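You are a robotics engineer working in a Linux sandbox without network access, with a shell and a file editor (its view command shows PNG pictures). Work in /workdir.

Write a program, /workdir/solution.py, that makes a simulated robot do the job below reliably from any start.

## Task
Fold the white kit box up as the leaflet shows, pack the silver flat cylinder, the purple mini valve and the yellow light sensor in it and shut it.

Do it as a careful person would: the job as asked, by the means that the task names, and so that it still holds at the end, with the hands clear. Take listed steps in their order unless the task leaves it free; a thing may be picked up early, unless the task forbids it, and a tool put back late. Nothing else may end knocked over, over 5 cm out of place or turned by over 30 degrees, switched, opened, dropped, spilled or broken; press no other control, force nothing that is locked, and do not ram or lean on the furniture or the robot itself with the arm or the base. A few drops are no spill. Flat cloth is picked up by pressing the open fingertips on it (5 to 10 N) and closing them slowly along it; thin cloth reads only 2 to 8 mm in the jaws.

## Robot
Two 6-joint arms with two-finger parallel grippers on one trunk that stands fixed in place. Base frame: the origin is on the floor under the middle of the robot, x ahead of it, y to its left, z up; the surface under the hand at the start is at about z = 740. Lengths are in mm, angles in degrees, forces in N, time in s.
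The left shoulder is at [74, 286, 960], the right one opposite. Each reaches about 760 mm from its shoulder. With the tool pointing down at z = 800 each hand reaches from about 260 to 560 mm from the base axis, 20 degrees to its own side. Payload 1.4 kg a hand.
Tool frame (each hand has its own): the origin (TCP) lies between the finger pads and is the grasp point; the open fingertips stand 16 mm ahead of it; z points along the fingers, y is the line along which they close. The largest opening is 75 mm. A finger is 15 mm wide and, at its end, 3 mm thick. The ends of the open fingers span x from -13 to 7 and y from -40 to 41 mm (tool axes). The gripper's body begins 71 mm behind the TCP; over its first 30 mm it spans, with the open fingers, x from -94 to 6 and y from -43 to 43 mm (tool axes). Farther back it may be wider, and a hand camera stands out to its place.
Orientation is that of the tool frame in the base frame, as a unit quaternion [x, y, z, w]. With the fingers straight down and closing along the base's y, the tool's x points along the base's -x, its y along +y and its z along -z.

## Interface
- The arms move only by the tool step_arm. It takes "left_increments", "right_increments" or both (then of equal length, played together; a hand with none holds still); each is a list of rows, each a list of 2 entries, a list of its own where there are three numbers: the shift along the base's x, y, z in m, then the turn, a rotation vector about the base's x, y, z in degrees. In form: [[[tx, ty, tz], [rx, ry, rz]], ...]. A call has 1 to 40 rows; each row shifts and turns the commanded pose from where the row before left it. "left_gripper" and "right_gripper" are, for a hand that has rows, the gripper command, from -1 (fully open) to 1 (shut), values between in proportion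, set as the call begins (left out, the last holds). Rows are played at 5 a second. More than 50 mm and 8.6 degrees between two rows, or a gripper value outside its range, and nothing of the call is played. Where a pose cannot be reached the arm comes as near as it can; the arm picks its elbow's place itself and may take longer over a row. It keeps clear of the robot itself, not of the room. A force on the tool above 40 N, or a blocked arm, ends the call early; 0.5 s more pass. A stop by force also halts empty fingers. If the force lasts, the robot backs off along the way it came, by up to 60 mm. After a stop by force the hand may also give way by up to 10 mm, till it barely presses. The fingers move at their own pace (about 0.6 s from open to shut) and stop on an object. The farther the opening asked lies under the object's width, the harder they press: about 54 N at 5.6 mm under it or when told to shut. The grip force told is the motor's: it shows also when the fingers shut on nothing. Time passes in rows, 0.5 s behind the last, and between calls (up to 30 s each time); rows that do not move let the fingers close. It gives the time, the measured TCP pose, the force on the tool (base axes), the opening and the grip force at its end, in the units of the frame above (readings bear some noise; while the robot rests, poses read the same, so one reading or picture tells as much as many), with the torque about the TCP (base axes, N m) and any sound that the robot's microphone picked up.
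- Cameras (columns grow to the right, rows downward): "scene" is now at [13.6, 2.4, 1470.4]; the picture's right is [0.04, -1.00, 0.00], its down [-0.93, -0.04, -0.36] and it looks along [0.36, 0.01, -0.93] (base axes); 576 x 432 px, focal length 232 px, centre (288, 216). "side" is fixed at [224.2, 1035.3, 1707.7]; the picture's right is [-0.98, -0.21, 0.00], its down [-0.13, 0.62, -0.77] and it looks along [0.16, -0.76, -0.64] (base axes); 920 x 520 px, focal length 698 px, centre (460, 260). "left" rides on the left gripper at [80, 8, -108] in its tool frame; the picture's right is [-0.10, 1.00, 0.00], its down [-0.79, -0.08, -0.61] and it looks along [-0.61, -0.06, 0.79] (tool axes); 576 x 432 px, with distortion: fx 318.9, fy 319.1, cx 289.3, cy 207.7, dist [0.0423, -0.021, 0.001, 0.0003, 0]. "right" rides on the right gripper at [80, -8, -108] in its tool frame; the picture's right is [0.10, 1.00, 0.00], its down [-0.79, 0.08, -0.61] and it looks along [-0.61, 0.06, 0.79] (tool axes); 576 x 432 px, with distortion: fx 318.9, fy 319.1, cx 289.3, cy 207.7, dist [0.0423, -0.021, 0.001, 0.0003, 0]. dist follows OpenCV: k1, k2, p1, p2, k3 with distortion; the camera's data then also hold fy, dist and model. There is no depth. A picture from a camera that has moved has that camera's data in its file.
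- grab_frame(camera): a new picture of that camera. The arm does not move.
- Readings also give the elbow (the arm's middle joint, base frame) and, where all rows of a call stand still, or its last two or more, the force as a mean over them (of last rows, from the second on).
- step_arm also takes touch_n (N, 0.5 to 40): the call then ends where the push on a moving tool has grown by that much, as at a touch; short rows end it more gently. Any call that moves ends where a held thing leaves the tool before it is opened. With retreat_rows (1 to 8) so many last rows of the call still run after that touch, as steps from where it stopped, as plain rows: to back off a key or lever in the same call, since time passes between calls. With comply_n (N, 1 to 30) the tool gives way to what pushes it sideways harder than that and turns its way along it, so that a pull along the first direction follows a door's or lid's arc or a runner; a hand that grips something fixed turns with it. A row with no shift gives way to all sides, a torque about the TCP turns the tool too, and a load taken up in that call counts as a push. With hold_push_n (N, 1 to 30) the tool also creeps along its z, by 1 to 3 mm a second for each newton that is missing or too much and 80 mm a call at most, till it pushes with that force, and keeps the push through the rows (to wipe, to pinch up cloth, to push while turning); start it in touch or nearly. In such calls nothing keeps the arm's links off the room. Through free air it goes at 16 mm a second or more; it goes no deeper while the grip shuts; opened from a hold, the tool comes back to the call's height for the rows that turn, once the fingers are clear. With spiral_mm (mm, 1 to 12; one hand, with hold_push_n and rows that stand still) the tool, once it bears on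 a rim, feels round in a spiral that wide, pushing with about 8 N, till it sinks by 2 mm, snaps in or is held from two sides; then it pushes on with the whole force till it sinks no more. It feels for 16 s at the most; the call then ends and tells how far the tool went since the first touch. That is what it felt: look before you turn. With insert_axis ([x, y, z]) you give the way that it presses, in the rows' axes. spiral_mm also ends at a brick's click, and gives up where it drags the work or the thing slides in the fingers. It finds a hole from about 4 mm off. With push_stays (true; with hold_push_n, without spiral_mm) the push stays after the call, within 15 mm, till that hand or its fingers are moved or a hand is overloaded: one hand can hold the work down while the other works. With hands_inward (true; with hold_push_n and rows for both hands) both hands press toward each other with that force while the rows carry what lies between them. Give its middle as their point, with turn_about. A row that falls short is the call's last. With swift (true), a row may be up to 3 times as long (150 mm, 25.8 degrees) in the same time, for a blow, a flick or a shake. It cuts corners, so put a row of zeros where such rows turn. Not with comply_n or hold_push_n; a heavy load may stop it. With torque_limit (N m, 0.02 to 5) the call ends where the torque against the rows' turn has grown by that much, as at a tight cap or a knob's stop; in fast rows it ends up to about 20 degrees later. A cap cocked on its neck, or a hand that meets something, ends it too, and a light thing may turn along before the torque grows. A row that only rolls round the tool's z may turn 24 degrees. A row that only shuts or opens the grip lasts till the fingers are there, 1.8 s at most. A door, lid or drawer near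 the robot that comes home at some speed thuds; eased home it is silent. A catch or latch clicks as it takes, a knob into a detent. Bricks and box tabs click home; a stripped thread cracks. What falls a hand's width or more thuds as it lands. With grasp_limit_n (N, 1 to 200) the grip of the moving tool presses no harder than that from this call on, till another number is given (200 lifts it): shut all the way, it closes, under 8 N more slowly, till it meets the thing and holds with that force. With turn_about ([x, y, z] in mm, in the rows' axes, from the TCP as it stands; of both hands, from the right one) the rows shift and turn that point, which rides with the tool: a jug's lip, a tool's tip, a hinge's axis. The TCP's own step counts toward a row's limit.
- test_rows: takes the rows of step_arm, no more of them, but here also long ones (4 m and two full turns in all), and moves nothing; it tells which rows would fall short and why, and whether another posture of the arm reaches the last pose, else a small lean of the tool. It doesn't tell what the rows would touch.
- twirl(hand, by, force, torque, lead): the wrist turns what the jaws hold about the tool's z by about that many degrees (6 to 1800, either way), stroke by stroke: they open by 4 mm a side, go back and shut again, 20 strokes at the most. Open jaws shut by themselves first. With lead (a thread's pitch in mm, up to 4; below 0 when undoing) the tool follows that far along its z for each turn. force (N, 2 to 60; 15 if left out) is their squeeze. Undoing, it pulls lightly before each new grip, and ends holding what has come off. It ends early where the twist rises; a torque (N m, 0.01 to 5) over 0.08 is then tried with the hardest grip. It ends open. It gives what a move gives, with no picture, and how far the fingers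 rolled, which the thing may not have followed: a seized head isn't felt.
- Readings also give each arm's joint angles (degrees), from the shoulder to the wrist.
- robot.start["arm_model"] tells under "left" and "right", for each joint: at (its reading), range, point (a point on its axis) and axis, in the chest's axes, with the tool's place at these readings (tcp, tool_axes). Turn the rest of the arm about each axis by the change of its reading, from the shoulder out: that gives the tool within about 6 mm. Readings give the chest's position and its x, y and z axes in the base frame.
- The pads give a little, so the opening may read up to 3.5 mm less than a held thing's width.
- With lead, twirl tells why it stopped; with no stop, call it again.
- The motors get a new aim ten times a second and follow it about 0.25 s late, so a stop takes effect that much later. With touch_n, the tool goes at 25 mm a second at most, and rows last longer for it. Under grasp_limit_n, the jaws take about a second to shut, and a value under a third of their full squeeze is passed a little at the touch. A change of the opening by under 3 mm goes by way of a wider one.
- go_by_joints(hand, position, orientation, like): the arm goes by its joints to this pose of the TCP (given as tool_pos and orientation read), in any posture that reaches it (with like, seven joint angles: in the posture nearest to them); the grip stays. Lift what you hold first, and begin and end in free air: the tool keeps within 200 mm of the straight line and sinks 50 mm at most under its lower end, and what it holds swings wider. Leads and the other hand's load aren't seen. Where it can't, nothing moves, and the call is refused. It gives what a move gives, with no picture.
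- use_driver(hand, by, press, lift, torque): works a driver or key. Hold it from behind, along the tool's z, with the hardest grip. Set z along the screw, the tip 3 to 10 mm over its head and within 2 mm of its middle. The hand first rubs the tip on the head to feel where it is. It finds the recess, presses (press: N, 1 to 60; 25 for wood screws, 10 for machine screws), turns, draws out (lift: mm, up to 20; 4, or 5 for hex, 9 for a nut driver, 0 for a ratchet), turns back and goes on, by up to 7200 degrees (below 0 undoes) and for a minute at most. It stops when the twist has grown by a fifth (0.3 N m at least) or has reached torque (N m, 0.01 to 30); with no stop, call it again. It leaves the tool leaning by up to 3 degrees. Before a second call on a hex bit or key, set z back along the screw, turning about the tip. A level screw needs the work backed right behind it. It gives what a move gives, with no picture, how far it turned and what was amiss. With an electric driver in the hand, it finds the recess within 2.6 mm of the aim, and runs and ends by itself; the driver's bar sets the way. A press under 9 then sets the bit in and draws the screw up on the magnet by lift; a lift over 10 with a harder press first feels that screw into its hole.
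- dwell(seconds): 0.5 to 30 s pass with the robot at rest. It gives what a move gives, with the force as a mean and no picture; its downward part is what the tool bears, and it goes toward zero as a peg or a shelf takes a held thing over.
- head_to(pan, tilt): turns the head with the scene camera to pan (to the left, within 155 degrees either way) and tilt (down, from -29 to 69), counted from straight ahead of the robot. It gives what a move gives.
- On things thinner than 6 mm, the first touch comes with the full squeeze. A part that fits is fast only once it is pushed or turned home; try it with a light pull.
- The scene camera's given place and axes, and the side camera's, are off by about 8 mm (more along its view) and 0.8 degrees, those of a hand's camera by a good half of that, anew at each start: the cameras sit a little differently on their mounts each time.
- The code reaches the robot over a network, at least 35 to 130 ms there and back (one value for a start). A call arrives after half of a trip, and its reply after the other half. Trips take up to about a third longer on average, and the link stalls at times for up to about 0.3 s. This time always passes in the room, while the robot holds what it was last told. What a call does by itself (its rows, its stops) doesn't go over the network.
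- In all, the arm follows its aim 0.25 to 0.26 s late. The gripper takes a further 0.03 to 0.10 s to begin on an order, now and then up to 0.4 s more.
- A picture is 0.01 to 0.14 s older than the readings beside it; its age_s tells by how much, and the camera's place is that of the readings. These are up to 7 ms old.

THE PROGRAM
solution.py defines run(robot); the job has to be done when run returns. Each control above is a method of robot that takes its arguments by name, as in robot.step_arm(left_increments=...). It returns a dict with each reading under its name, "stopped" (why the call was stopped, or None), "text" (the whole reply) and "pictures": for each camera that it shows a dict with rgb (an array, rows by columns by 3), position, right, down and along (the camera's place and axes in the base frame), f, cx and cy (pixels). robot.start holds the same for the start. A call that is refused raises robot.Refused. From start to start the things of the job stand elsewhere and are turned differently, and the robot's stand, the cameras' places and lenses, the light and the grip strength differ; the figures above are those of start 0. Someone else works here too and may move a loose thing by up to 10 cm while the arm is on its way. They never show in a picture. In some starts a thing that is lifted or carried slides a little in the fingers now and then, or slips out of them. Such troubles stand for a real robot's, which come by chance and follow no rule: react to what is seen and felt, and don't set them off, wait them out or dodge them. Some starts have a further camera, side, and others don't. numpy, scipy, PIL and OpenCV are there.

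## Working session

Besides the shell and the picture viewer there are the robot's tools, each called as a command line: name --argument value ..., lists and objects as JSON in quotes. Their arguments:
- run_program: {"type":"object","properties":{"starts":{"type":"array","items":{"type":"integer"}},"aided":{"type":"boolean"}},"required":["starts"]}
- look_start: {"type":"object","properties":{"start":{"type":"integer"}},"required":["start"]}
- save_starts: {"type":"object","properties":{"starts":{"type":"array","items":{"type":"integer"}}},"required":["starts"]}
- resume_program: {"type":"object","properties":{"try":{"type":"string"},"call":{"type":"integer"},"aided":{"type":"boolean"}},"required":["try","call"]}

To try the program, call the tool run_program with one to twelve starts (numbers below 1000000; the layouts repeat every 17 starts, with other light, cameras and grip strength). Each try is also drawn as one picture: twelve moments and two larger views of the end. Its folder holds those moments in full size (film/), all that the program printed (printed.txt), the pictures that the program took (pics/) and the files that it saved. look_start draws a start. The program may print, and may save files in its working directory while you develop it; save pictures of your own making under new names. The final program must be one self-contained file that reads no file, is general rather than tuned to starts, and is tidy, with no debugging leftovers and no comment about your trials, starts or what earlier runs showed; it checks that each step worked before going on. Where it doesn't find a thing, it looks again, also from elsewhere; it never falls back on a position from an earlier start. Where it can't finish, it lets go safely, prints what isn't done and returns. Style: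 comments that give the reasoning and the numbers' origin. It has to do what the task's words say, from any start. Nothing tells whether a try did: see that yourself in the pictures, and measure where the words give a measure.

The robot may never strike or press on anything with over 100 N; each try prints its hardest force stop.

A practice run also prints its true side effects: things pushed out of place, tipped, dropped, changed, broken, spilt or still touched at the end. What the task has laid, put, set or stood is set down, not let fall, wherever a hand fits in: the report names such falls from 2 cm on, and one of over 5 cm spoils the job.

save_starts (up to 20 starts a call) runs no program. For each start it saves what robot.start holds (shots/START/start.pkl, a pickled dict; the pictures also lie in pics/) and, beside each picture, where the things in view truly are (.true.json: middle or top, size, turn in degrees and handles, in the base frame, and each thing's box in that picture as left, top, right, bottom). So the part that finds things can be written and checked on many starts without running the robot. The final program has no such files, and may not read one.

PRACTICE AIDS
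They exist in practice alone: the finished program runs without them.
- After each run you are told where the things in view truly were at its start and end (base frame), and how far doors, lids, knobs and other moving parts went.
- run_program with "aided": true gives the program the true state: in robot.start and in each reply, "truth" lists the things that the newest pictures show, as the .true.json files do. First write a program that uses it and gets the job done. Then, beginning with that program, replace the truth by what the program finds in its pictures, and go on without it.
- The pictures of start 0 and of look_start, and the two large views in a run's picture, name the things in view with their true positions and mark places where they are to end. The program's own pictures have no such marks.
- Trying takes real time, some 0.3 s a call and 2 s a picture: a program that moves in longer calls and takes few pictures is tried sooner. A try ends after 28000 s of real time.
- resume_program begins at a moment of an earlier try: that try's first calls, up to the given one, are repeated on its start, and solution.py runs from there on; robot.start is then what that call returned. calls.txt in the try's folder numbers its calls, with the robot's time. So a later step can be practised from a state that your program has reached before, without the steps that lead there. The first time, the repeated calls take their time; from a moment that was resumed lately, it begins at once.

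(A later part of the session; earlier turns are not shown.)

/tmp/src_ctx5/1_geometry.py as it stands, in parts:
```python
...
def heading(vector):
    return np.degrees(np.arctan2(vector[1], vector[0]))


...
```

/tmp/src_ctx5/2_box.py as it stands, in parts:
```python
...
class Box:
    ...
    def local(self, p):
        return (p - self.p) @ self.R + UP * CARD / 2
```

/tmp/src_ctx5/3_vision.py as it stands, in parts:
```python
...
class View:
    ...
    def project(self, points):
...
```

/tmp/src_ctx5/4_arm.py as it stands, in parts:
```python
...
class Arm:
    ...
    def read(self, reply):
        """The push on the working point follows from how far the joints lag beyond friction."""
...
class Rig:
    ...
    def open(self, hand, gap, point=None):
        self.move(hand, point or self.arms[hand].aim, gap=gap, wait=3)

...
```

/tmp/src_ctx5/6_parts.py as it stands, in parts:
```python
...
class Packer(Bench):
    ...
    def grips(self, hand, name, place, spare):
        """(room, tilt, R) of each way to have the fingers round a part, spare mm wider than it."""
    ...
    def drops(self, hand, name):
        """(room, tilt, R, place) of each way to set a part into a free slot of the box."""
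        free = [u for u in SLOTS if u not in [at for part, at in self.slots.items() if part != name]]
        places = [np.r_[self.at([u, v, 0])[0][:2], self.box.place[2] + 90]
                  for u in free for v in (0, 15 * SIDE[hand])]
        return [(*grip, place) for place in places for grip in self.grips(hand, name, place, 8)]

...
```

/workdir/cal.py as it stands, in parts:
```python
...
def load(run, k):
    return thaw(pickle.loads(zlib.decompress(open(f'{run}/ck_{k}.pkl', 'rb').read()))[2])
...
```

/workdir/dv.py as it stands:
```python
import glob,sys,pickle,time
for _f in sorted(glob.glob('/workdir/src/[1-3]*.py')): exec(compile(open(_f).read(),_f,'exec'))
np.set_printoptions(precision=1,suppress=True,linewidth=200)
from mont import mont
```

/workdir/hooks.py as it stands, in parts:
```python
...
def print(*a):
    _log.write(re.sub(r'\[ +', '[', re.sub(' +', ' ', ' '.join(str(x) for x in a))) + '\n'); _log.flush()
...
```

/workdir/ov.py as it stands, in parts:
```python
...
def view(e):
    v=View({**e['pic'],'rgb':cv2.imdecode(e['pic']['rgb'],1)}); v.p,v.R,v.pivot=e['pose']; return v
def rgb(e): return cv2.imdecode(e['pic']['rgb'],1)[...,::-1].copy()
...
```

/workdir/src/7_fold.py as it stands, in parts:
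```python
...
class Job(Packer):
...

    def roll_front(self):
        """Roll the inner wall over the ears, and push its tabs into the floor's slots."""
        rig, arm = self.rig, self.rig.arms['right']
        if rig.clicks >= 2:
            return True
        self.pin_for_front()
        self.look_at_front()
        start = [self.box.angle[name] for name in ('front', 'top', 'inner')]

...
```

```bash
cd /workdir && awk -v a=25 -v b=25 '/^STEP/{on=($2>=a && $2<=b)} on' runs/066_start59/log.txt | sed 's/shut\///; s/front_ear[-+]=[0-9]*//g; s/back_ear[-+]=[0-9]*//g' | grep -v "park\|travel" | cut -c1-170 | head -130
```

```text
STEP 25 shut call 470
 471 shut:2312 l[-70 75 203] e[2 0 -2] F[0 0 -2] g74 
 472 shut:2312 l[-102 731 232] e[3 -3 2] F[-1 0 -2] g74 
 474 LOOK scene d [0.7 0.4 0.1] err [-0.5 -2.7 0. ] back=22(None) flap=52(None) lid=21(None) 384/594 
 475 shut:2312 r[-15 -73 87] e[-5 1 -3] F[0 0 1] g0 
 476 shut:2312 r[-13 -75 61] e[-3 -1 -1] F[0 1 0] g0 
 477 shut:2312 r[-13 -75 59] e[-3 -1 -3] F[0 1 0] g0 
 478 shut:2312 r[-11 -75 60] e[-1 -1 -2] F[0 0 1] g0 
 479 shut:2312 r[-8 -76 64] e[2 -2 2] F[0 0 1] g0 
 480 shut:2312 r[-11 -74 54] e[-1 0 3] F[0 0 -10] g0 
 481 shut:2312 l[10 328 167] e[0 0 -4] F[-1 1 1] g0 
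 482 shut:2312 l[13 220 80] e[3 0 1] F[0 -1 0] g0 
 483 shut:2312 l[9 221 78] e[-1 1 -2] F[0 -1 -1] g0 
 484 shut:2312 l[15 220 81] e[5 -1 2] F[0 -1 -1] g0 
 485 shut:2312 l[9 221 79] e[-1 1 0] F[0 -1 -1] g0 
 486 shut:2312 l[12 48 127] e[2 -6 8] F[0 -2 -3] g0 lid=26 back=90
 487 shut:2312 l[13 16 101] e[3 -5 3] F[0 -2 -3] g0 lid=54
 488 shut:2312 r[-11 -131 121] e[-1 3 0] F[-1 -1 0] g0 
 489 shut:2312 l[12 10 91] e[2 -5 1] F[0 -2 -4] g0 lid=62
 490 shut:2312 r[-2 -103 160] e[-2 2 0] F[0 0 2] g60 
 491 shut:2312 r[-2 -101 126] e[-2 0 1] F[0 0 0] g60 
 492 shut:2312 r[-3 -100 123] e[-3 1 -2] F[0 0 0] g60 
 493 shut:2312 r[-2 -101 123] e[-2 0 -2] F[0 0 1] g60 
 494 shut:2312 r[0 -101 124] e[0 0 -1] F[0 0 2] g60 
 495 shut:2312 r[-4 -97 100] e[-4 2 -2] F[0 0 0] g60 lid=65
 496 shut:2312 l[0 121 89] e[0 1 -1] F[0 0 1] g0 
 497 shut:2312 l[0 122 48] e[0 2 -2] F[0 -1 -2] g50 
 498 shut:2312 l[1 98 16] e[1 2 0] F[1 -2 -3] g50 
 499 shut:2312 l[4 93 19] e[4 -3 3] F[1 -4 -6] g50 
 500 shut:2312 l[-3 99 13] e[-3 3 -3] F[0 0 -1] g50 
 501 shut:2312 l[3 96 18] e[3 0 2] F[0 -1 -2] g50 
 502 shut:2312 l[2 86 12] e[2 -2 1] F[1 -2 -2] g50 
 503 shut:2312 l[3 86 13] e[3 -2 2] F[1 -2 -2] g50 
 504 shut:2312 l[0 89 11] e[0 1 0] F[1 -2 -2] g50 
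 505 shut:2312 l[0 89 9] e[0 1 2] F[0 -5 -20] g50 
 506 shut:2312 r[-4 -82 89] e[-4 2 0] F[0 1 -1] g60 box=(412,-97,16,1) cylinder=(369,-103,107,12) back=86 lid=73
 507 shut:2312 r[-4 -53 82] e[-4 7 -2] F[0 8 -1] g61 box=(413,-97,16,1) valve=(451,-83,106,12) sensor=(416,-87,105,12) flap=115 
 508 shut:2312 r[-4 -57 62] e[-4 6 3] F[0 9 -2] g61 box=(413,-96,16,1) cylinder=(369,-102,107,12) sensor=(415,-86,105,12) lid=80
 509 shut:2312 r[-3 7 68] e[1 5 -4] F[-1 -2 2] g75 box=(412,-96,16,1) valve=(451,-82,106,12) back=88 flap=98
 510 shut:2312 r[-4 10 71] e[0 8 -1] F[0 -1 -1] g75 flap=91 lid=77
 511 shut:2312 r[-4 11 70] e[0 8 19] F[0 0 -14] g75 back=86 flap=89 lid=79
 512 shut:2312 r[-4 10 71] e[0 7 20] F[0 0 -19] g75 
 513 shut:2312 r[-4 10 71] e[0 7 20] F[1 0 -21] g75 valve=(451,-83,106,12)
 514 shut:2312 r[-4 9 70] e[0 6 19] F[0 0 -24] g75 
 515 shut:2312 r[-5 6 120] e[-1 4 0] F[0 0 1] g75 flap=68 lid=57 wing+=89
 516 shut:2312 l[3 87 120] e[3 -1 0] F[0 -1 -1] g50 box=(414,-100,16,1) cylinder=(371,-106,107,12) valve=(452,-86,106,12) sensor=(417,-90,105,12) flap=66 back=82
 517 shut:2312 l[4 92 132] e[4 1 2] F[0 -1 -1] g50 
 518 shut:2312 l[-102 731 232] e[2 -3 2] F[0 0 -1] g74 
 519 shut:2312 r[-5 -30 129] e[-2 5 -1] F[0 0 3] g75 
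 520 shut:2312 r[-425 -369 234] e[-2 4 4] F[0 0 -2] g75 valve=(452,-87,106,12)
 522 LOOK scene d [2. -1.7 0.3] err [0.4 -2.4 0.3] back=47(None) flap=66(None) lid=48(None) 237/448 
FAILED 25 shut
STEP 25 shut call 522
 524 LOOK scene d [0.3 -0.4 0.1] err [0.7 -2.8 0.4] back=46(None) flap=66(None) lid=46(None) 250/453 
 525 shut:2312 r[-16 -73 88] e[-6 1 -2] F[0 0 1] g0 lid=44
 526 shut:2312 r[-13 -73 63] e[-3 1 1] F[0 0 0] g0 back=48
 527 shut:2312 r[-14 -74 60] e[-4 0 -2] F[0 0 1] g0 
 528 shut:2312 r[-10 -75 61] e[0 -1 -1] F[0 0 1] g0 
 529 shut:2312 r[-10 -73 53] e[0 1 2] F[0 -1 -10] g0 
 530 shut:2312 l[11 222 275] e[1 -1 1] F[0 1 1] g0 inner=97
 531 shut:2312 l[10 130 146] e[0 0 -1] F[1 -1 0] g0 
 532 shut:2312 l[10 49 124] e[0 -5 4] F[0 -1 -1] g0 lid=57 back=68
 533 shut:2312 l[10 16 98] e[0 -5 0] F[0 -1 -2] g0 lid=65 back=83
 534 shut:2312 r[-12 -130 121] e[-2 4 0] F[0 -1 1] g0 
 535 shut:2312 l[10 12 88] e[0 -2 -2] F[0 -1 -2] g0 lid=71
 536 shut:2312 r[-3 -103 161] e[-3 2 1] F[0 0 1] g60 
 537 shut:2312 r[-1 -99 126] e[-1 2 1] F[0 0 0] g60 
 538 shut:2312 r[-3 -100 121] e[-3 1 -4] F[0 0 0] g60 
 539 shut:2312 r[1 -102 127] e[1 -1 2] F[0 0 2] g60 
 540 shut:2312 r[-3 -99 126] e[-3 2 1] F[0 0 1] g60 
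 541 shut:2312 r[-4 -98 101] e[-4 1 -1] F[0 0 -1] g60 back=85
 542 shut:2312 l[-1 120 89] e[-1 0 -1] F[0 0 2] g0 
 543 shut:2312 l[1 122 49] e[1 2 -1] F[1 -2 -3] g50 
 544 shut:2312 l[2 98 16] e[2 2 0] F[1 -3 -4] g50 
 545 shut:2312 l[1 94 17] e[1 -2 1] F[0 0 0] g50 
 546 shut:2312 l[-1 97 15] e[-1 1 -1] F[0 1 2] g50 
 547 shut:2312 l[1 91 12] e[1 3 1] F[1 -3 -4] g50 
 548 shut:2312 l[-1 89 10] e[-1 1 -1] F[0 -2 -2] g50 
 549 shut:2312 l[1 90 9] e[1 2 -2] F[1 -2 -3] g50 
 550 shut:2312 l[-1 88 10] e[-1 0 -1] F[0 0 0] g50 
 551 shut:2312 l[0 89 9] e[0 1 2] F[0 -4 -18] g50 
 552 shut:2312 r[-3 -80 87] e[-3 4 -2] F[0 0 0] g60 lid=74
 553 shut:2312 r[-4 -53 83] e[-4 7 -1] F[0 8 -1] g61 box=(414,-100,17,1) valve=(452,-86,106,12) flap=116 lid=72
 554 shut:2312 r[-3 -58 61] e[-3 6 3] F[0 9 -2] g61 box=(414,-99,17,1) cylinder=(371,-105,107,12) valve=(452,-85,106,12) sensor=(417,-89,105,12) lid=80
 555 shut:2312 r[-3 7 68] e[0 5 -4] F[0 -2 1] g75 back=89 flap=101
 556 shut:2312 r[-4 10 73] e[-1 8 1] F[0 -1 -2] g75 flap=95 lid=74
 557 shut:2312 r[-3 7 71] e[0 6 20] F[0 0 -13] g75 flap=92 lid=76
 558 shut:2312 r[-4 8 70] e[-1 6 19] F[1 0 -15] g75 
 559 shut:2312 r[-4 8 70] e[-1 7 19] F[0 0 -21] g75 
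 560 shut:2312 r[-5 8 70] e[-1 7 19] F[0 0 -23] g75 
 561 shut:2312 r[-7 7 119] e[-3 6 -1] F[0 -1 2] g75 flap=68 back=86 lid=54
 562 shut:2312 l[3 87 120] e[3 -1 0] F[0 0 -1] g50 box=(416,-104,17,1) cylinder=(373,-110,107,12) valve=(454,-90,106,12) sensor=(419,-94,105,12) lid=56 back=83
 563 shut:2312 l[4 91 133] e[4 -1 3] F[0 -1 0] g50 
 564 shut:2312 l[-100 735 233] e[1 -3 3] F[0 0 0] g75 
 565 shut:2312 r[-5 -30 128] e[-3 5 -2] F[1 0 4] g75 
 566 shut:2312 r[-429 -364 231] e[-2 4 1] F[0 0 1] g75 box=(416,-105,16,1) valve=(454,-91,106,12)
 568 LOOK scene d [1.8 -4.4 -0.2] err [0.6 -2.2 0.3] back=47(None) flap=69(None) lid=47(None) 248/449 
FAILED 25 shut
STEP 25 shut call 568
 570 LOOK scene d [0.1 0.3 0.3] err [0.7 -1.9 0.6] back=46(None) flap=71(None) lid=46(None) 259/452 
 571 shut:2312 r[-16 -73 88] e[-6 1 -2] F[0 0 1] g0 lid=45
 572 shut:2312 r[-13 -74 62] e[-3 0 0] F[0 0 1] g0 back=48
 573 shut:2312 r[-15 -73 58] e[-5 1 -4] F[0 1 1] g0 
 574 shut:2312 r[-9 -73 61] e[1 1 -1] F[0 -1 2] g0 
 575 shut:2312 r[-12 -72 53] e[-2 2 2] F[0 -1 -9] g0 
 576 shut:2312 l[12 223 275] e[2 2 0] F[0 -1 0] g0 
 577 shut:2312 l[9 131 146] e[-1 2 -1] F[1 -2 0] g0 
 578 shut:2312 l[12 127 149] e[2 -1 2] F[0 -3 -1] g0 
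 579 shut:2312 l[9 129 146] e[-1 1 -1] F[0 -2 -1] g0 
 580 shut:2312 l[11 50 124] e[1 -5 5] F[0 -1 -2] g0 lid=56 back=68
 581 shut:2312 l[10 13 105] e[0 -8 6] F[0 0 -3] g0 sensor=(419,-95,105,12) lid=62 back=83 
 582 shut:2312 r[-13 -130 121] e[-3 4 0] F[0 -1 1] g0 lid=65 
 583 shut:2312 l[11 12 88] e[1 -3 -2] F[0 -1 -2] g0 lid=71
 584 shut:2312 r[-3 -105 159] e[-3 0 -1] F[0 0 3] g60 
 585 shut:2312 r[-4 -100 127] e[-4 1 2] F[0 0 -1] g60 back=85
 586 shut:2312 r[1 -100 125] e[1 1 0] F[0 0 -1] g60 
 587 shut:2312 r[-5 -98 99] e[-5 1 -3] F[0 0 1] g60 
 588 shut:2312 l[-2 120 88] e[-2 0 -2] F[0 1 3] g0 lid=73
 589 shut:2312 l[1 121 49] e[1 1 -1] F[0 -1 -2] g50 
 590 shut:2312 l[2 98 16] e[2 2 0] F[0 -2 -3] g50 
 591 shut:2312 l[0 95 16] e[0 -1 0] F[1 -2 -4] g50 
 592 shut:2312 l[1 88 12] e[1 0 1] F[0 -2 -2] g50 
 593 shut:2312 l[0 88 10] e[0 0 2] F[0 -4 -19] g50 
 594 shut:2312 r[-4 -81 87] e[-4 3 -2] F[0 0 0] g60 
 595 shut:2312 r[-4 -53 82] e[-4 7 -2] F[0 8 -1] g61 box=(416,-104,17,1) valve=(454,-90,106,12) sensor=(419,-94,105,12) flap=117
 596 shut:2312 r[-4 -57 61] e[-4 7 2] F[0 8 -2] g61 box=(416,-103,17,1) cylinder=(373,-109,107,12) valve=(454,-89,106,12) sensor=(419,-93,105,12) lid=80
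 597 shut:2312 r[-2 8 68] e[1 5 -4] F[0 -2 1] g75 cylinder=(372,-109,107,12) back=89 flap=104
 598 shut:2312 r[-3 12 74] e[0 10 2] F[-1 -1 -5] g75 flap=101 lid=74
 599 shut:2312 r[-4 11 62] e[-1 9 11] F[0 -1 -10] g75 back=87 lid=84 flap=98
 600 shut:2312 r[-4 11 61] e[-1 8 10] F[0 0 -17] g75 sensor=(418,-93,105,12) lid=86
```

```bash
cd /workdir && for r in 51 52 53 54 55 56 61 62; do echo "=== $r"; awk -v a=25 -v b=25 '/^STEP/{on=($2>=a && $2<=b)} on' runs/066_start$r/log.txt | grep "shut:2312 r\[" | grep -A8 "g60" | sed 's/shut:2312//; s/front_ear[-+]=[0-9]*//g; s/back_ear[-+]=[0-9]*//g; s/\(box\|cylinder\|valve\|sensor\)=([^)]*)//g' | tail -12 | head -10 | cut -c1-150; done; tail -15 runs/066_start59/log.txt | cut -c1-250
```

```text
=== 51
 492 shut/ r[-2 -100 125] e[-2 1 0] F[0 0 -2] g60 
 493 shut/ r[0 -100 124] e[0 1 -1] F[1 0 3] g60 
 494 shut/ r[-3 -98 102] e[-3 1 0] F[0 -1 -2] g60  lid=65
 502 shut/ r[-3 -84 89] e[-3 1 0] F[0 0 -3] g60   lid=69
 503 shut/ r[-2 -60 83] e[-2 0 -1] F[0 9 -1] g61  back=87 flap=107 lid=75
 504 shut/ r[-2 -65 58] e[-2 -1 -1] F[0 10 -3] g61 flap=105 lid=85
 505 shut/ r[-5 2 63] e[-3 7 -3] F[0 -2 1] g74     flap=91 
 506 shut/ r[-5 3 63] e[-4 9 -3] F[0 -1 -1] g75 
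 507 shut/ r[-5 0 48] e[-3 5 -3] F[0 -1 -5] g74 lid=93 flap=87 
 508 shut/ r[-1 -1 121] e[0 4 1] F[0 0 -1] g75 
=== 52
 519 shut/ r[-1 -102 123] e[-1 -1 -2] F[0 0 -1] g60 
 520 shut/ r[0 -103 125] e[0 -2 0] F[0 0 3] g60 
 521 shut/ r[-1 -100 102] e[-1 -1 0] F[0 0 -2] g60 lid=65
 529 shut/ r[0 -86 89] e[0 -1 0] F[0 1 -1] g60  lid=69
 530 shut/ r[1 -59 83] e[1 2 -1] F[0 9 -1] g61   back=86 flap=108 lid=76
 531 shut/ r[1 -64 58] e[1 0 0] F[0 10 -2] g61 lid=85  
 532 shut/ r[1 -6 64] e[0 -1 -3] F[0 0 0] g75 flap=91
 533 shut/ r[2 -5 64] e[1 0 -3] F[0 0 -2] g75 
 534 shut/ r[2 -7 48] e[1 -3 -3] F[0 0 -6] g75 back=88 flap=85 lid=95
 535 shut/ r[1 -8 118] e[0 -3 -2] F[0 0 1] g75 
=== 53
 548 shut/ r[0 -105 159] e[0 0 -1] F[0 0 2] g60 
 549 shut/ r[0 -99 126] e[0 2 1] F[0 0 -3] g60 
 550 shut/ r[-1 -97 101] e[-1 2 -1] F[0 0 -3] g60  lid=65
 560 shut/ r[-1 -84 88] e[-1 -1 -1] F[0 1 -2] g60   flap=58 lid=70
 561 shut/ r[-2 -58 81] e[-2 0 -3] F[0 9 -2] g61     back=86 flap=108 lid=77 
 562 shut/ r[-2 -62 60] e[-2 0 1] F[0 10 -5] g61    flap=106 lid=84
 563 shut/ r[-4 3 63] e[-3 6 -5] F[0 -2 -1] g75    flap=91 lid=86 wing-=89
 564 shut/ r[-4 1 62] e[-3 4 -6] F[0 -1 -4] g75    
 565 shut/ r[-4 -2 47] e[-2 0 -4] F[0 0 -7] g75 back=89 lid=93 flap=87 
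 566 shut/ r[-2 -3 117] e[0 0 -3] F[0 0 1] g75 flap=85
=== 54
 499 shut/ r[1 -102 126] e[1 -1 1] F[0 0 0] g60 inner=99
 500 shut/ r[2 -100 126] e[2 1 1] F[0 0 -1] g60 
 501 shut/ r[-1 -100 101] e[-1 -1 -1] F[0 1 -1] g60 lid=66
 511 shut/ r[0 -84 88] e[0 -1 -1] F[0 1 -2] g60   back=88 flap=56 lid=71
 512 shut/ r[1 -56 81] e[1 3 -3] F[0 8 -2] g61     back=86 flap=110 lid=76
 513 shut/ r[1 -62 57] e[1 0 -2] F[0 10 -2] g61    flap=107 lid=84
 514 shut/ r[0 5 60] e[-1 7 -5] F[0 -2 1] g75  flap=91 lid=86
 515 shut/ r[0 3 61] e[-2 5 -4] F[0 -1 -3] g75    
 516 shut/ r[0 -1 46] e[-1 1 -5] F[0 0 -5] g75 back=89 lid=94 flap=86
 517 shut/ r[0 -1 116] e[-1 1 -4] F[0 0 2] g75 
=== 55
 500 shut/ r[0 -102 122] e[0 -1 -3] F[0 0 1] g60 
 501 shut/ r[-1 -102 125] e[-1 -1 0] F[0 0 1] g60 
 502 shut/ r[-2 -100 101] e[-2 -1 -1] F[0 0 -1] g60  lid=66
 513 shut/ r[-1 -86 87] e[-1 -1 -2] F[0 1 -1] g60 lid=70
 514 shut/ r[-1 -54 80] e[-1 8 -4] F[0 7 -2] g61     back=85 flap=114 lid=74 
 515 shut/ r[-1 -57 61] e[-1 7 3] F[0 8 -4] g61    lid=80
 516 shut/ r[-1 -1 70] e[0 -3 -2] F[0 0 -2] g75  flap=92 lid=82
 517 shut/ r[0 1 69] e[1 -1 -3] F[0 0 -2] g75 
 518 shut/ r[0 -3 48] e[1 -5 -3] F[0 1 -6] g75 back=88 flap=86 lid=94
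 519 shut/ r[-2 -1 116] e[-1 -3 -4] F[0 0 0] g75 
=== 56
 496 shut/ r[0 -101 123] e[0 0 -2] F[0 0 -4] g60 
 497 shut/ r[-3 -100 124] e[-3 1 -1] F[0 0 -1] g60 
 498 shut/ r[0 -100 104] e[0 -1 2] F[0 0 -3] g60 lid=64
 510 shut/ r[2 -82 90] e[2 0 1] F[0 1 -3] g60  flap=58 back=88 lid=70
 511 shut/ r[2 -54 85] e[2 5 1] F[0 8 -5] g61     back=85 flap=112 lid=74 
 512 shut/ r[1 -59 60] e[1 4 1] F[0 9 -3] g61     flap=110 lid=83
 513 shut/ r[0 4 64] e[-1 3 -6] F[0 -2 2] g75 back=87 flap=91
 514 shut/ r[3 0 66] e[1 0 -5] F[0 0 -3] g75   
 515 shut/ r[3 -4 47] e[1 -4 -4] F[0 1 -7] g75 flap=85 lid=94
 516 shut/ r[2 0 116] e[0 -1 -4] F[0 0 0] g75 
=== 61
 450 shut/ r[-1 -103 125] e[-1 -2 0] F[0 0 -1] g60 
 451 shut/ r[0 -101 124] e[0 0 -1] F[0 0 -1] g60 
 452 shut/ r[-2 -98 101] e[-2 1 -1] F[0 0 -4] g60   lid=65
 461 shut/ r[0 -86 88] e[0 -1 -1] F[0 1 -2] g60  lid=70
 462 shut/ r[0 -55 80] e[0 7 -4] F[1 8 1] g61  back=86 flap=115 lid=73
 463 shut/ r[0 -58 63] e[0 7 5] F[0 8 -5] g61  lid=79  
 464 shut/ r[0 0 72] e[0 -2 -1] F[0 0 0] g75  flap=91
 465 shut/ r[0 2 71] e[0 0 -2] F[0 0 -2] g75 lid=81
 466 shut/ r[0 -3 47] e[0 -5 -4] F[0 1 -7] g75 back=88 flap=85 lid=95
 467 shut/ r[-3 -2 116] e[-3 -4 -4] F[0 0 1] g75 
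=== 62
 495 shut/ r[1 -96 128] e[1 5 3] F[-1 -1 -4] g60 
 496 shut/ r[0 -100 124] e[0 1 -1] F[0 -1 -1] g60 
 497 shut/ r[0 -99 100] e[0 0 -2] F[0 0 -3] g60  lid=66
 507 shut/ r[0 -84 87] e[0 3 -2] F[0 0 -3] g60  back=87 flap=57 lid=72
 508 shut/ r[0 -59 80] e[0 4 -4] F[0 8 -1] g60     flap=112 lid=75 
 509 shut/ r[0 -62 62] e[0 3 3] F[-1 9 -6] g61 lid=81 
 510 shut/ r[2 0 67] e[2 2 -4] F[0 -1 3] g75 flap=92
 511 shut/ r[3 2 67] e[2 5 -4] F[0 -1 -2] g75 lid=83
 512 shut/ r[2 -2 48] e[2 0 -3] F[0 0 -8] g74 lid=94 flap=85
 513 shut/ r[0 -2 116] e[0 0 -4] F[0 0 1] g75 
 605 shut/shut:2312 l[2 91 129] e[2 0 -1] F[-1 1 1] g50 
 606 shut/shut:2312 l[-98 740 231] e[2 -3 1] F[0 0 0] g75 
 607 shut/shut:2312 r[-7 -31 128] e[-5 4 -2] F[1 0 7] g75 
 608 shut/shut:2312 r[-432 -359 230] e[-3 3 0] F[0 0 1] g75 
 610 LOOK scene d [3.5 -3.3 -0.6] err [3.2 -4.2 -1. ] back=91(None) flap=95(None) lid=85(None) 208/367 
 611 shut/travel:2317 r[-3 -175 74] e[-3 0 -1] F[0 0 2] g75 
 612 LOOK right d [-7.4 1.6 1.1] err [-4.2 -2.6 0.1] back=80(None) flap=90(90) lid=96(87) 140/219 
 613 shut/travel:2317 r[-3 -176 74] e[-3 -1 -1] F[1 0 1] g75 
 614 shut/travel:2317 r[-13 -151 109] e[-3 -1 -1] F[-1 1 -4] g75 
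 615 LOOK right d [-7.5 0.9 0.7] err [-4.3 -3.3 -0.2] back=88(None) flap=90(90) lid=85(87) 76/159 
DONE 25 shut
 616 let_go:2141 r[-15 -151 109] e[-1 -1 0] F[0 0 0] g75 
 617 let_go:2143 r[-15 -162 161] e[-1 2 -1] F[-1 0 0] g75 
 618 let_go/park:2144 r[-429 -360 231] e[-1 2 1] F[0 0 0] g75 
END 618 {'box': (417, -106, 17, 1), 'cylinder': (373, -111, 107, 12), 'valve': (455, -91, 106, 12), 'sensor': (420, -95, 105, 12)}
```

```bash
cd /workdir && ls runs/066_start59 runs/066_start59/film | head -60
```

```text
runs/066_start59:
calls.txt
ck_0.pkl
ck_1.pkl
ck_10.pkl
ck_11.pkl
ck_12.pkl
ck_13.pkl
ck_14.pkl
ck_15.pkl
ck_16.pkl
ck_17.pkl
ck_18.pkl
ck_19.pkl
ck_2.pkl
ck_20.pkl
ck_21.pkl
ck_22.pkl
ck_23.pkl
ck_24.pkl
ck_25.pkl
ck_3.pkl
ck_4.pkl
ck_5.pkl
ck_6.pkl
ck_7.pkl
ck_8.pkl
ck_9.pkl
film
film.png
log.pkl
log.txt
pics
printed.txt
solution.py

runs/066_start59/film:
00_0s.png
01_52s.png
02_110s.png
03_174s.png
04_328s.png
05_527s.png
06_727s.png
07_884s.png
08_1074s.png
09_1273s.png
10_1454s.png
11_1490s.png
```

View /workdir/runs/066_start59/film.png

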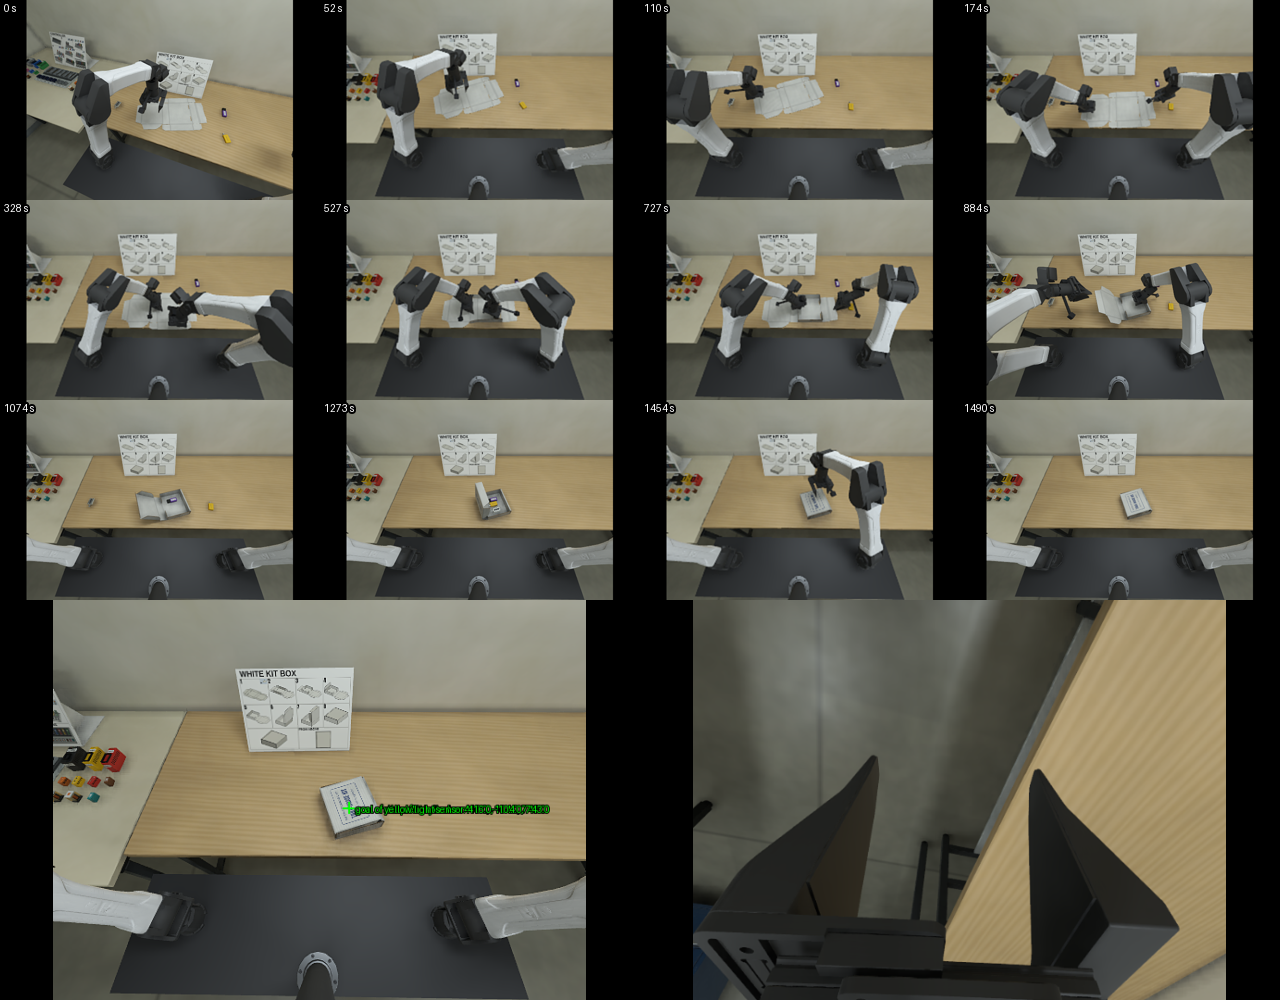

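```bash
cd /workdir && for r in 54 55 59 61; do echo "=== $r"; awk -v a=16 -v b=16 '/^STEP/{on=($2>=a && $2<=b)} on' runs/066_start$r/log.txt | grep -E ":18(20|22|23|26)|STEP|LOOK|FAIL|DONE" | sed 's/roll_front//; s/front_ear[-+]=[0-9]*//g; s/side[-+]=[0-9]*//g; s/box=([^)]*)//' | cut -c1-130 | head -30; done
```

```text
=== 54
STEP 16  call 294
 296 LOOK right d [0.8 -0.2 -0.1] err [2.9 -2.1 -0.9] front=42(44) inner=2(1) top=44(43) 173/210 
 310 :1820 r[-9 -80 24] e[1 0 0] F[0 0 2] g9 
 311 :1822 r[-9 -81 21] e[1 -1 7] F[0 1 -21] g9 
 312 :1823 r[-9 -81 23] e[0 0 3] F[0 0 0] g9 inner=107 top=73
 317 :1820 r[-7 -82 22] e[3 -2 -2] F[-1 1 -2] g9 inner=109
 318 :1822 r[-10 -82 18] e[0 -2 4] F[0 1 -24] g9 inner=101 top=80
 319 :1823 r[-8 -81 21] e[2 1 4] F[0 0 -4] g9 NOTE ['heard: click, click']
 320 :1826 r[-8 -80 21] e[2 1 3] F[0 0 0] g24 
DONE 16 
=== 55
STEP 16  call 304
 306 LOOK right d [0.9 -0.5 -0.2] err [2.7 -2.1 -1. ] front=40(43) inner=2(1) top=42(41) 177/233 
 318 :1820 r[-10 -80 24] e[0 0 0] F[1 0 3] g9 top=72
 319 :1822 r[-10 -81 23] e[0 -1 9] F[0 1 -22] g9 
 320 :1823 r[-10 -81 24] e[0 1 1] F[0 0 1] g9 
 325 :1820 r[-9 -80 24] e[1 0 0] F[1 1 2] g9 top=76
 326 :1822 r[-11 -82 20] e[-1 -2 6] F[0 1 -23] g9 inner=99 top=81 NOTE ['heard: click, click']
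 327 :1823 r[-9 -80 22] e[2 2 2] F[0 -1 0] g9 
 328 :1826 r[-8 -81 22] e[3 1 1] F[0 0 2] g24 
DONE 16 
=== 59
STEP 16  call 294
 296 LOOK right d [-0.4 -0.4 0. ] err [-0.3 -0.3 0.1] front=43(44) inner=-0(1) top=42(41) 165/191 
 308 :1820 r[-10 -79 24] e[0 1 0] F[1 -1 6] g9 
 309 :1822 r[-10 -80 23] e[0 0 9] F[0 0 -21] g9  top=72
 310 :1823 r[-10 -80 24] e[1 0 1] F[0 0 2] g9 
 313 :1820 r[-11 -80 24] e[-1 0 0] F[0 0 2] g9 
 314 :1822 r[-12 -81 23] e[-2 -1 9] F[0 0 -23] g9 top=72
 315 :1823 r[-10 -80 25] e[2 1 1] F[0 0 1] g9 
 319 :1820 r[-9 -81 23] e[1 -1 -1] F[0 0 1] g9 
 320 :1822 r[-12 -81 21] e[-2 -1 7] F[0 0 -24] g9 top=81 inner=99 NOTE ['heard: click, click']
 321 :1823 r[-9 -79 23] e[2 2 2] F[0 0 0] g9 
 322 :1826 r[-9 -80 22] e[3 2 2] F[0 0 2] g24 
DONE 16 
=== 61
STEP 16  call 258
 260 LOOK right d [-0.2 0.3 0.1] err [-0.6 0.2 -0.4] front=44(43) inner=-0(0) top=41(41) 175/208 
 273 :1820 r[-11 -76 24] e[-1 4 0] F[0 -1 -2] g9 inner=110
 274 :1822 r[-11 -78 24] e[-1 2 10] F[-1 0 -26] g9 
 275 :1823 r[-11 -77 24] e[0 0 0] F[0 0 1] g9 
 279 :1820 r[-10 -78 24] e[0 2 0] F[0 -1 0] g9 
 280 :1822 r[-11 -78 21] e[-1 2 7] F[0 0 -25] g9 inner=100 top=81 NOTE ['heard: click, click']
 281 :1823 r[-11 -77 22] e[0 0 0] F[0 0 1] g9 
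 282 :1826 r[-10 -78 21] e[2 -1 0] F[0 0 4] g24 
DONE 16 
```

```bash
cd /workdir && export OMP_NUM_THREADS=1 && cat > t57.py <<'E'
exec(open('cal.py').read().split("if __name__")[0])
j = load('runs/066_start57', 24)
print(j.box.place, j.slots, {k: round(v) for k, v in j.box.angle.items()}, j.table.edge, j.rig.arms['left'].errors.round(1))
name = 'silver flat cylinder'
print([(round(d[0], 1), d[1], round(heading(d[2][:, 0])), j.box.local(np.r_[d[3][:2], 740]).round()) for d in j.drops('left', name)])
print([(round(d[0], 1), d[1], round(heading(d[2][:, 0])), j.box.local(np.r_[d[3][:2], 740]).round()) for d in j.drops('right', name)])
for place in ([227, 378, -116], [276, 417, 28]):
    print(place, [(round(g[0], 1), g[1], round(heading(g[2][:, 0]))) for g in j.grips('left', name, np.array(place, float), 24)])
E
python3 t57.py; awk -v a=24 -v b=24 '/^STEP/{on=($2>=a && $2<=b)} on' runs/066_start57/log.txt | cut -c1-170 | head -70
```

```text
[ 406.1 -103.9   16. ] {'purple mini valve': 44, 'yellow light sensor': 0} {'base': 0, 'back': 25, 'lid': 13, 'flap': 55, 'front': 90, 'top': 82, 'inner': 98, 'side+': 86, 'front ear+': 90, 'back ear+': 90, 'wing+': 92, 'side-': 88, 'front ear-': 90, 'back ear-': 91, 'wing-': 90} 195.0 [-0.1  0.   0.2  2.3  0.  -3.1 10.3 -2.6 -1.4 -0.2  0.2 -8.7  0.3 -0.5  0.1]
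[(np.float64(7.4), 10, 106, array([-44.,   0.,   0.])), (np.float64(7.0), 20, 106, array([-44.,   0.,   0.])), (np.float64(6.5), 30, 106, array([-44.,   0.,   0.])), (np.float64(3.7), 38, 106, array([-44.,   0.,   0.])), (np.float64(7.4), 10, 106, array([-44.,  15.,   0.])), (np.float64(7.0), 20, 106, array([-44.,  15.,   0.])), (np.float64(5.3), 30, 106, array([-44.,  15.,   0.])), (np.float64(3.5), 38, 106, array([-44.,  15.,   0.]))]
[(np.float64(7.9), 0, -74, array([-44.,   0.,   0.])), (np.float64(7.9), 0, 106, array([-44.,   0.,   0.])), (np.float64(7.4), 10, -74, array([-44.,   0.,   0.])), (np.float64(7.4), 10, 106, array([-44.,   0.,   0.])), (np.float64(5.7), -10, -74, array([-44.,   0.,   0.])), (np.float64(5.5), -10, 106, array([-44.,   0.,   0.])), (np.float64(7.0), 20, -74, array([-44.,   0.,   0.])), (np.float64(4.7), 20, 106, array([-44.,   0.,   0.])), (np.float64(4.2), -20, -74, array([-44.,   0.,   0.])), (np.float64(3.8), -20, 106, array([-44.,   0.,   0.])), (np.float64(6.5), 30, -74, array([-44.,   0.,   0.])), (np.float64(3.3), -30, -74, array([-44.,   0.,   0.])), (np.float64(3.4), -30, 106, array([-44.,   0.,   0.])), (np.float64(4.4), 38, -74, array([-44.,   0.,   0.])), (np.float64(7.9), 0, -74, array([-44., -15.,   0.])), (np.float64(7.9), 0, 106, array([-44., -15.,   0.])), (np.float64(7.4), 10, -74, array([-44., -15.,   0.])), (np.float64(7.4), 10, 106, array([-44., -15.,   0.])), (np.float64(5.7), -10, -74, array([-44., -15.,   0.])), (np.float64(3.5), -10, 106, array([-44., -15.,   0.])), (np.float64(7.0), 20, -74, array([-44., -15.,   0.])), (np.float64(7.0), 20, 106, array([-44., -15.,   0.])), (np.float64(4.1), -20, -74, array([-44., -15.,   0.])), (np.float64(3.6), -20, 106, array([-44., -15.,   0.])), (np.float64(6.5), 30, -74, array([-44.,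 -15.,   0.])), (np.float64(3.9), -30, -74, array([-44., -15.,   0.])), (np.float64(3.6), -30, 106, array([-44., -15.,   0.])), (np.float64(4.4), 38, -74, array([-44., -15.,   0.]))]
[227, 378, -116] [(np.float64(3.2), -30, -116)]
[276, 417, 28] [(np.float64(7.3), -10, -152), (10, -20, -152), (np.float64(10.0), -30, -152)]
STEP 24 pack['silver flat cylinder'] call 478
 479 pack/locate:1468 r[0 1 195] e[0 1 -3] F[0 0 1] g75 
 480 pack/locate:1468 r[-415 -366 229] e[0 6 -1] F[0 -1 2] g75 
 481 PART silver flat cylinder [228. 386. 243.] (227, 378, -116, 9)
 482 pack/set_aside:1488 l[-17 541 55] e[0 1 0] F[1 1 1] g75 
 483 PART silver flat cylinder [230. 387. 243.] (227, 378, -116, 9)
 484 pack/set_aside:1488 l[-36 519 32] e[-2 -1 0] F[0 -1 -1] g60 
 485 pack/set_aside:1488 l[-33 520 33] e[1 0 1] F[0 -1 -2] g60 
 486 pack/set_aside:1488 l[-40 518 5] e[-6 -3 5] F[1 0 -4] g60 
 487 pack/set_aside:1488 l[-35 520 11] e[-1 -1 1] F[0 -1 -1] g60 
 488 pack/set_aside:1488 l[-36 519 12] e[-2 -1 2] F[-1 -1 -1] g36 cylinder=(227,378,-116,10)
 489 pack/set_aside:1488 l[-34 519 28] e[0 -1 -2] F[0 -1 0] g36 cylinder=(229,379,-116,26,'tilt',1)
 490 pack/set_aside:1488 l[-71 513 195] e[3 1 -2] F[1 1 3] g36 cylinder=(196,364,-117,194,'tilt',2)
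 491 pack/set_aside:1488 l[24 539 53] e[1 1 -2] F[-3 -1 -3] g36 cylinder=(276,417,-151,51,'tilt',1)
 492 pack/set_aside:1488 l[24 540 30] e[1 1 -2] F[0 0 0] g36 cylinder=(276,417,-151,29,'tilt',1)
 493 pack/set_aside:1488 l[27 540 29] e[4 2 -4] F[-1 0 0] g36 cylinder=(279,419,-151,27,'tilt',1)
 494 pack/set_aside:1488 l[21 539 31] e[-2 0 -2] F[1 0 2] g36 cylinder=(274,416,-151,28)
 495 pack/set_aside:1488 l[25 539 33] e[2 1 1] F[0 0 1] g36 cylinder=(277,418,-151,30,'tilt',1)
 496 pack/set_aside:1488 l[23 540 11] e[0 1 7] F[-1 0 -5] g36 cylinder=(276,417,-151,10)
 497 pack/set_aside:1488 l[24 541 10] e[1 3 -1] F[2 0 2] g46 cylinder=(276,417,-151,9)
 498 pack/set_aside:1488 l[23 540 60] e[0 2 0] F[0 0 -1] g46 
FAILED 24 pack['silver flat cylinder']
STEP 24 pack['silver flat cylinder'] call 498
 499 pack/locate:1468 l[24 540 147] e[1 1 -1] F[0 0 0] g46 
 500 pack/locate:1468 l[-98 737 231] e[0 1 1] F[0 0 -1] g75 
 501 PART silver flat cylinder [279. 420. 30.] (276, 417, -151, 9)
 502 pack/set_aside:1488 l[29 541 54] e[-3 0 -1] F[0 0 1] g75 
 503 PART silver flat cylinder [281. 422. 207.] (276, 417, -151, 9)
 504 pack/set_aside:1488 l[21 541 32] e[-3 1 0] F[0 0 0] g60 
 505 pack/set_aside:1488 l[24 541 31] e[-1 1 -1] F[1 0 2] g60 
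 506 pack/set_aside:1488 l[22 540 3] e[-2 0 3] F[0 0 -5] g60 
 507 pack/set_aside:1488 l[22 539 6] e[-3 -1 -1] F[1 0 2] g60 
 508 pack/set_aside:1488 l[23 539 7] e[-2 -1 0] F[1 0 3] g36 cylinder=(276,417,-152,10)
 509 pack/set_aside:1488 l[26 539 26] e[2 -1 -1] F[0 0 1] g36 cylinder=(279,419,-152,28,'tilt',1)
 510 pack/set_aside:1488 l[26 539 196] e[1 -1 -2] F[0 0 1] g36 cylinder=(280,419,-152,199)
 511 pack/set_aside:1488 l[22 538 52] e[-1 0 -3] F[0 0 2] g36 cylinder=(277,416,-151,56,'tilt',1)
 512 pack/set_aside:1488 l[22 539 30] e[-1 1 -2] F[0 0 1] g36 cylinder=(277,416,-151,34,'tilt',1)
 513 pack/set_aside:1488 l[23 539 32] e[0 1 0] F[1 0 3] g36 cylinder=(277,416,-151,35,'tilt',1)
 514 pack/set_aside:1488 l[20 539 6] e[-3 0 1] F[0 0 -5] g36 cylinder=(274,415,-150,9)
 515 pack/set_aside:1488 l[19 538 5] e[-4 0 -1] F[0 0 0] g46 
 516 pack/set_aside:1488 l[23 539 60] e[0 0 0] F[0 0 1] g46 
FAILED 24 pack['silver flat cylinder']
STEP 24 pack['silver flat cylinder'] call 516
 517 pack/locate:1468 l[23 537 199] e[0 -2 1] F[0 0 0] g46 
 518 pack/locate:1468 l[-97 735 229] e[1 0 -1] F[0 0 1] g74 
 519 PART silver flat cylinder [279. 419. 210.] (274, 415, -150, 9)
 520 pack/set_aside:1488 l[30 540 53] e[-1 0 -2] F[0 0 -1] g74 
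 521 PART silver flat cylinder [280. 420. 210.] (274, 415, -150, 9)
 522 pack/set_aside:1488 l[22 539 31] e[-1 1 -1] F[0 0 -1] g60 
 523 pack/set_aside:1488 l[20 539 3] e[-3 1 3] F[0 0 -6] g60 
 524 pack/set_aside:1488 l[21 538 7] e[-2 0 0] F[1 0 1] g60 
 525 pack/set_aside:1488 l[21 538 8] e[-2 0 0] F[1 0 3] g36 cylinder=(275,416,-150,10)
 526 pack/set_aside:1488 l[26 540 26] e[3 1 -1] F[0 0 0] g36 cylinder=(279,418,-150,28,'tilt',1)
 527 pack/set_aside:1488 l[24 539 197] e[1 0 -1] F[0 0 0] g36 cylinder=(279,418,-150,199,'tilt',1)
 528 pack/set_aside:1488 l[13 537 65] e[-10 -1 11] F[0 0 -8] g0 cylinder=(274,405,-154,18,'tilt',90) NOTE ['heard: thud', 'stopped in row 11 (left hand): the held thing l
Beginning the step anew: stopped in row 11 (left hand): the held thing left the tool; the commanded pose is now the measured one.
 529 let_go:2141 l[13 537 65] e[-1 0 1] F[0 0 -1] g16 
 530 let_go:2143 l[27 540 123] e[1 0 5] F[-1 0 -4] g16 
 531 let_go/park:2144 l[29 540 202] e[3 0 5] F[-1 0 -6] g16 
 533 let_go/park:2144 l[-99 736 231] e[0 0 1] F[0 0 0] g75 
STEP 24 pack['silver flat cylinder'] call 535
 536 PART silver flat cylinder None (274, 405, -154, 18, 'tilt', 90)
 539 PART silver flat cylinder None (274, 405, -154, 18, 'tilt', 90)
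 542 PART silver flat cylinder None (274, 405, -154, 18, 'tilt', 90)
 545 PART silver flat cylinder None (274, 405, -154, 18, 'tilt', 90)
 548 PART silver flat cylinder None (274, 405, -154, 18, 'tilt', 90)
 551 PART silver flat cylinder None (274, 405, -154, 18, 'tilt', 90)
 554 PART silver flat cylinder None (274, 405, -154, 18, 'tilt', 90)
 557 PART silver flat cylinder None (274, 405, -154, 18, 'tilt', 90)
 560 PART silver flat cylinder None (274, 405, -154, 18, 'tilt', 90)
```

```bash
cd /workdir && export OMP_NUM_THREADS=1 && cat ov.py | head -50; cat > t57b.py <<'E'
from ov import *
import cv2, numpy as np
P = load('066_start57')
out = []
for n in (519, 521, 536, 539):
    e = [p for p in P if p['n'] == n][0]
    v = view(e); im = rgb(e); c = v.project(np.array([274, 410, 755.0])).astype(int)
    r = 30 if e['cam'] == 'scene' else 120
    im = cv2.copyMakeBorder(im, r, r, r, r, cv2.BORDER_CONSTANT)
    out.append(cv2.resize(im[c[1]:c[1] + 2 * r, c[0]:c[0] + 2 * r], (360, 360), interpolation=cv2.INTER_CUBIC))
cv2.imwrite('v/a.png', np.hstack(out)[..., ::-1])
E
python3 t57b.py
```

```text
"""ov.py RUN n... : pictures with the fitted (green) and true (red) outlines; env RAW=1 for none, Z=zoom"""
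from dv import *
import os
def load(run): return {e['n']:e for e in pickle.load(open(glob.glob(f'/workdir/runs/{run}*/log.pkl')[0],'rb'))}
def view(e):
    v=View({**e['pic'],'rgb':cv2.imdecode(e['pic']['rgb'],1)}); v.p,v.R,v.pivot=e['pose']; return v
def rgb(e): return cv2.imdecode(e['pic']['rgb'],1)[...,::-1].copy()
def true_box(e):
    t=e['truth']; a=dict(e['box'][1]); a.update({k:v for k,v in t.items() if k in NAMES}); return Box(*(t['box'][:3] if 'box' in t else e['box'][0]),a)
def draw(im,v,box,col,z=1):
    n,px,_=v.visible_rim(box)
    for x in px: cv2.circle(im,tuple(np.int32((x+.5)*z)),1,col,-1)
if __name__=='__main__':
    L=load(sys.argv[1]); ims=[]
    for n in map(int,sys.argv[2:]):
        e=L[n]; v=view(e); im=rgb(e); z=float(os.environ.get('Z',1)); im=cv2.resize(im,None,fx=z,fy=z,interpolation=cv2.INTER_CUBIC)
        if 'result' in e and not os.environ.get('RAW'): draw(im,v,Box(*e['result'][0],e['result'][1]),(0,200,0),z)
        if e['cam']=='scene' and z>1: c=v.project(Box(*e['box'][0]).at([0,60,40])[0])*z; im=cv2.getRectSubPix(im,(576,432),tuple(map(float,c)))
        ims.append(im)
    mont(ims,'v/a.png',min(len(ims),int(os.environ.get('C',3))))Traceback (most recent call last):
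  File "/workdir/t57b.py", line 6, in <module>
    e = [p for p in P if p['n'] == n][0]
                         ~^^^^^
TypeError: 'int' object is not subscriptable
```

```bash
cd /workdir && export OMP_NUM_THREADS=1 && sed -i "s/e = \[p for p in P if p\['n'\] == n\]\[0\]/e = P[n]/; s/np.hstack(out)\[..., ::-1\]/np.hstack(out)/" t57b.py && python3 t57b.py
```

```text
(no output)
```

View /workdir/v/a.png

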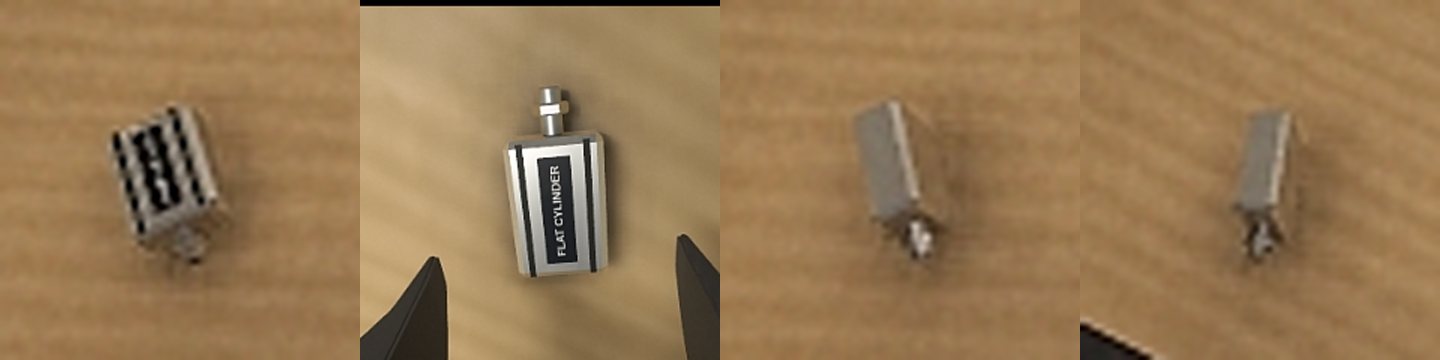

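```bash
cd /workdir && grep -B8 -A6 "beyond the reach" runs/066_start62/log.txt | cut -c1-200; grep -h "Beginning" runs/066_start*/log.txt | cut -c1-110 | sort | uniq -c; grep -h FAILED runs/066_start*/log.txt | sort | uniq -c
```

```text
DONE 0 begin
STEP 1 calibrate call 8
 9 calibrate/travel:1153 r[-5 -70 124] e[-3 -1 -1] F[0 0 0] g75 box=(479,99,-44,1) cylinder=(380,-427,-164,9) valve=(409,312,-29,9) sensor=(374,413,38,9) back_ear-=0
 10 SIGHT 285/285 chi 7 40 [474.9 105.7 -44.6] 
 11 calibrate/travel:1153 r[-48 -46 127] e[1 3 2] F[0 1 -2] g75 
 12 SIGHT 333/337 chi 13 46 [477.1 107.8 -44.1] 
 13 calibrate/travel:1153 r[50 -58 113] e[-2 -3 -12] F[0 1 -1] g75 
 14 SIGHT 355/361 chi 50 52 [482.7 106.5 -41.9] 
Beginning the step anew: a pose is beyond the reach of the right arm.
 15 let_go:2141 r[47 -61 113] e[-1 0 0] F[0 0 0] g75 
 16 let_go:2143 r[57 -85 140] e[-3 -6 -23] F[0 1 2] g75 
 17 let_go/park:2144 r[176 -756 223] e[-1 2 -7] F[1 -1 6] g75 
STEP 1 calibrate call 18
 19 calibrate/travel:1153 r[-6 -69 125] e[-4 -1 0] F[0 1 -1] g75 
 20 SIGHT 232/236 chi 54 58 [481.6 104.4 -42.5] 
      1 Beginning the step anew: a pose is beyond the reach of the right arm.
      1 Beginning the step anew: stopped in row 1 (right hand): the force on the tool passed its limit at 40 N (the re
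      1 Beginning the step anew: stopped in row 11 (left hand): the held thing left the tool; the commanded pose is no
      2 Beginning the step anew: stopped in row 2 (right hand): the held thing left the tool; the commanded pose is no
      1 Beginning the step anew: stopped in row 3 (left hand): the held thing left the tool; the commanded pose is now
      5 Beginning the step anew: the silver flat cylinder is not in sight.
      2 FAILED 14 loosen_front
      6 FAILED 16 roll_front
     11 FAILED 2 clear_the_way
      2 FAILED 24 pack['silver flat cylinder']
      4 FAILED 25 shut
     10 FAILED 3 slide
      3 FAILED 6 loosen_side[-1]
```

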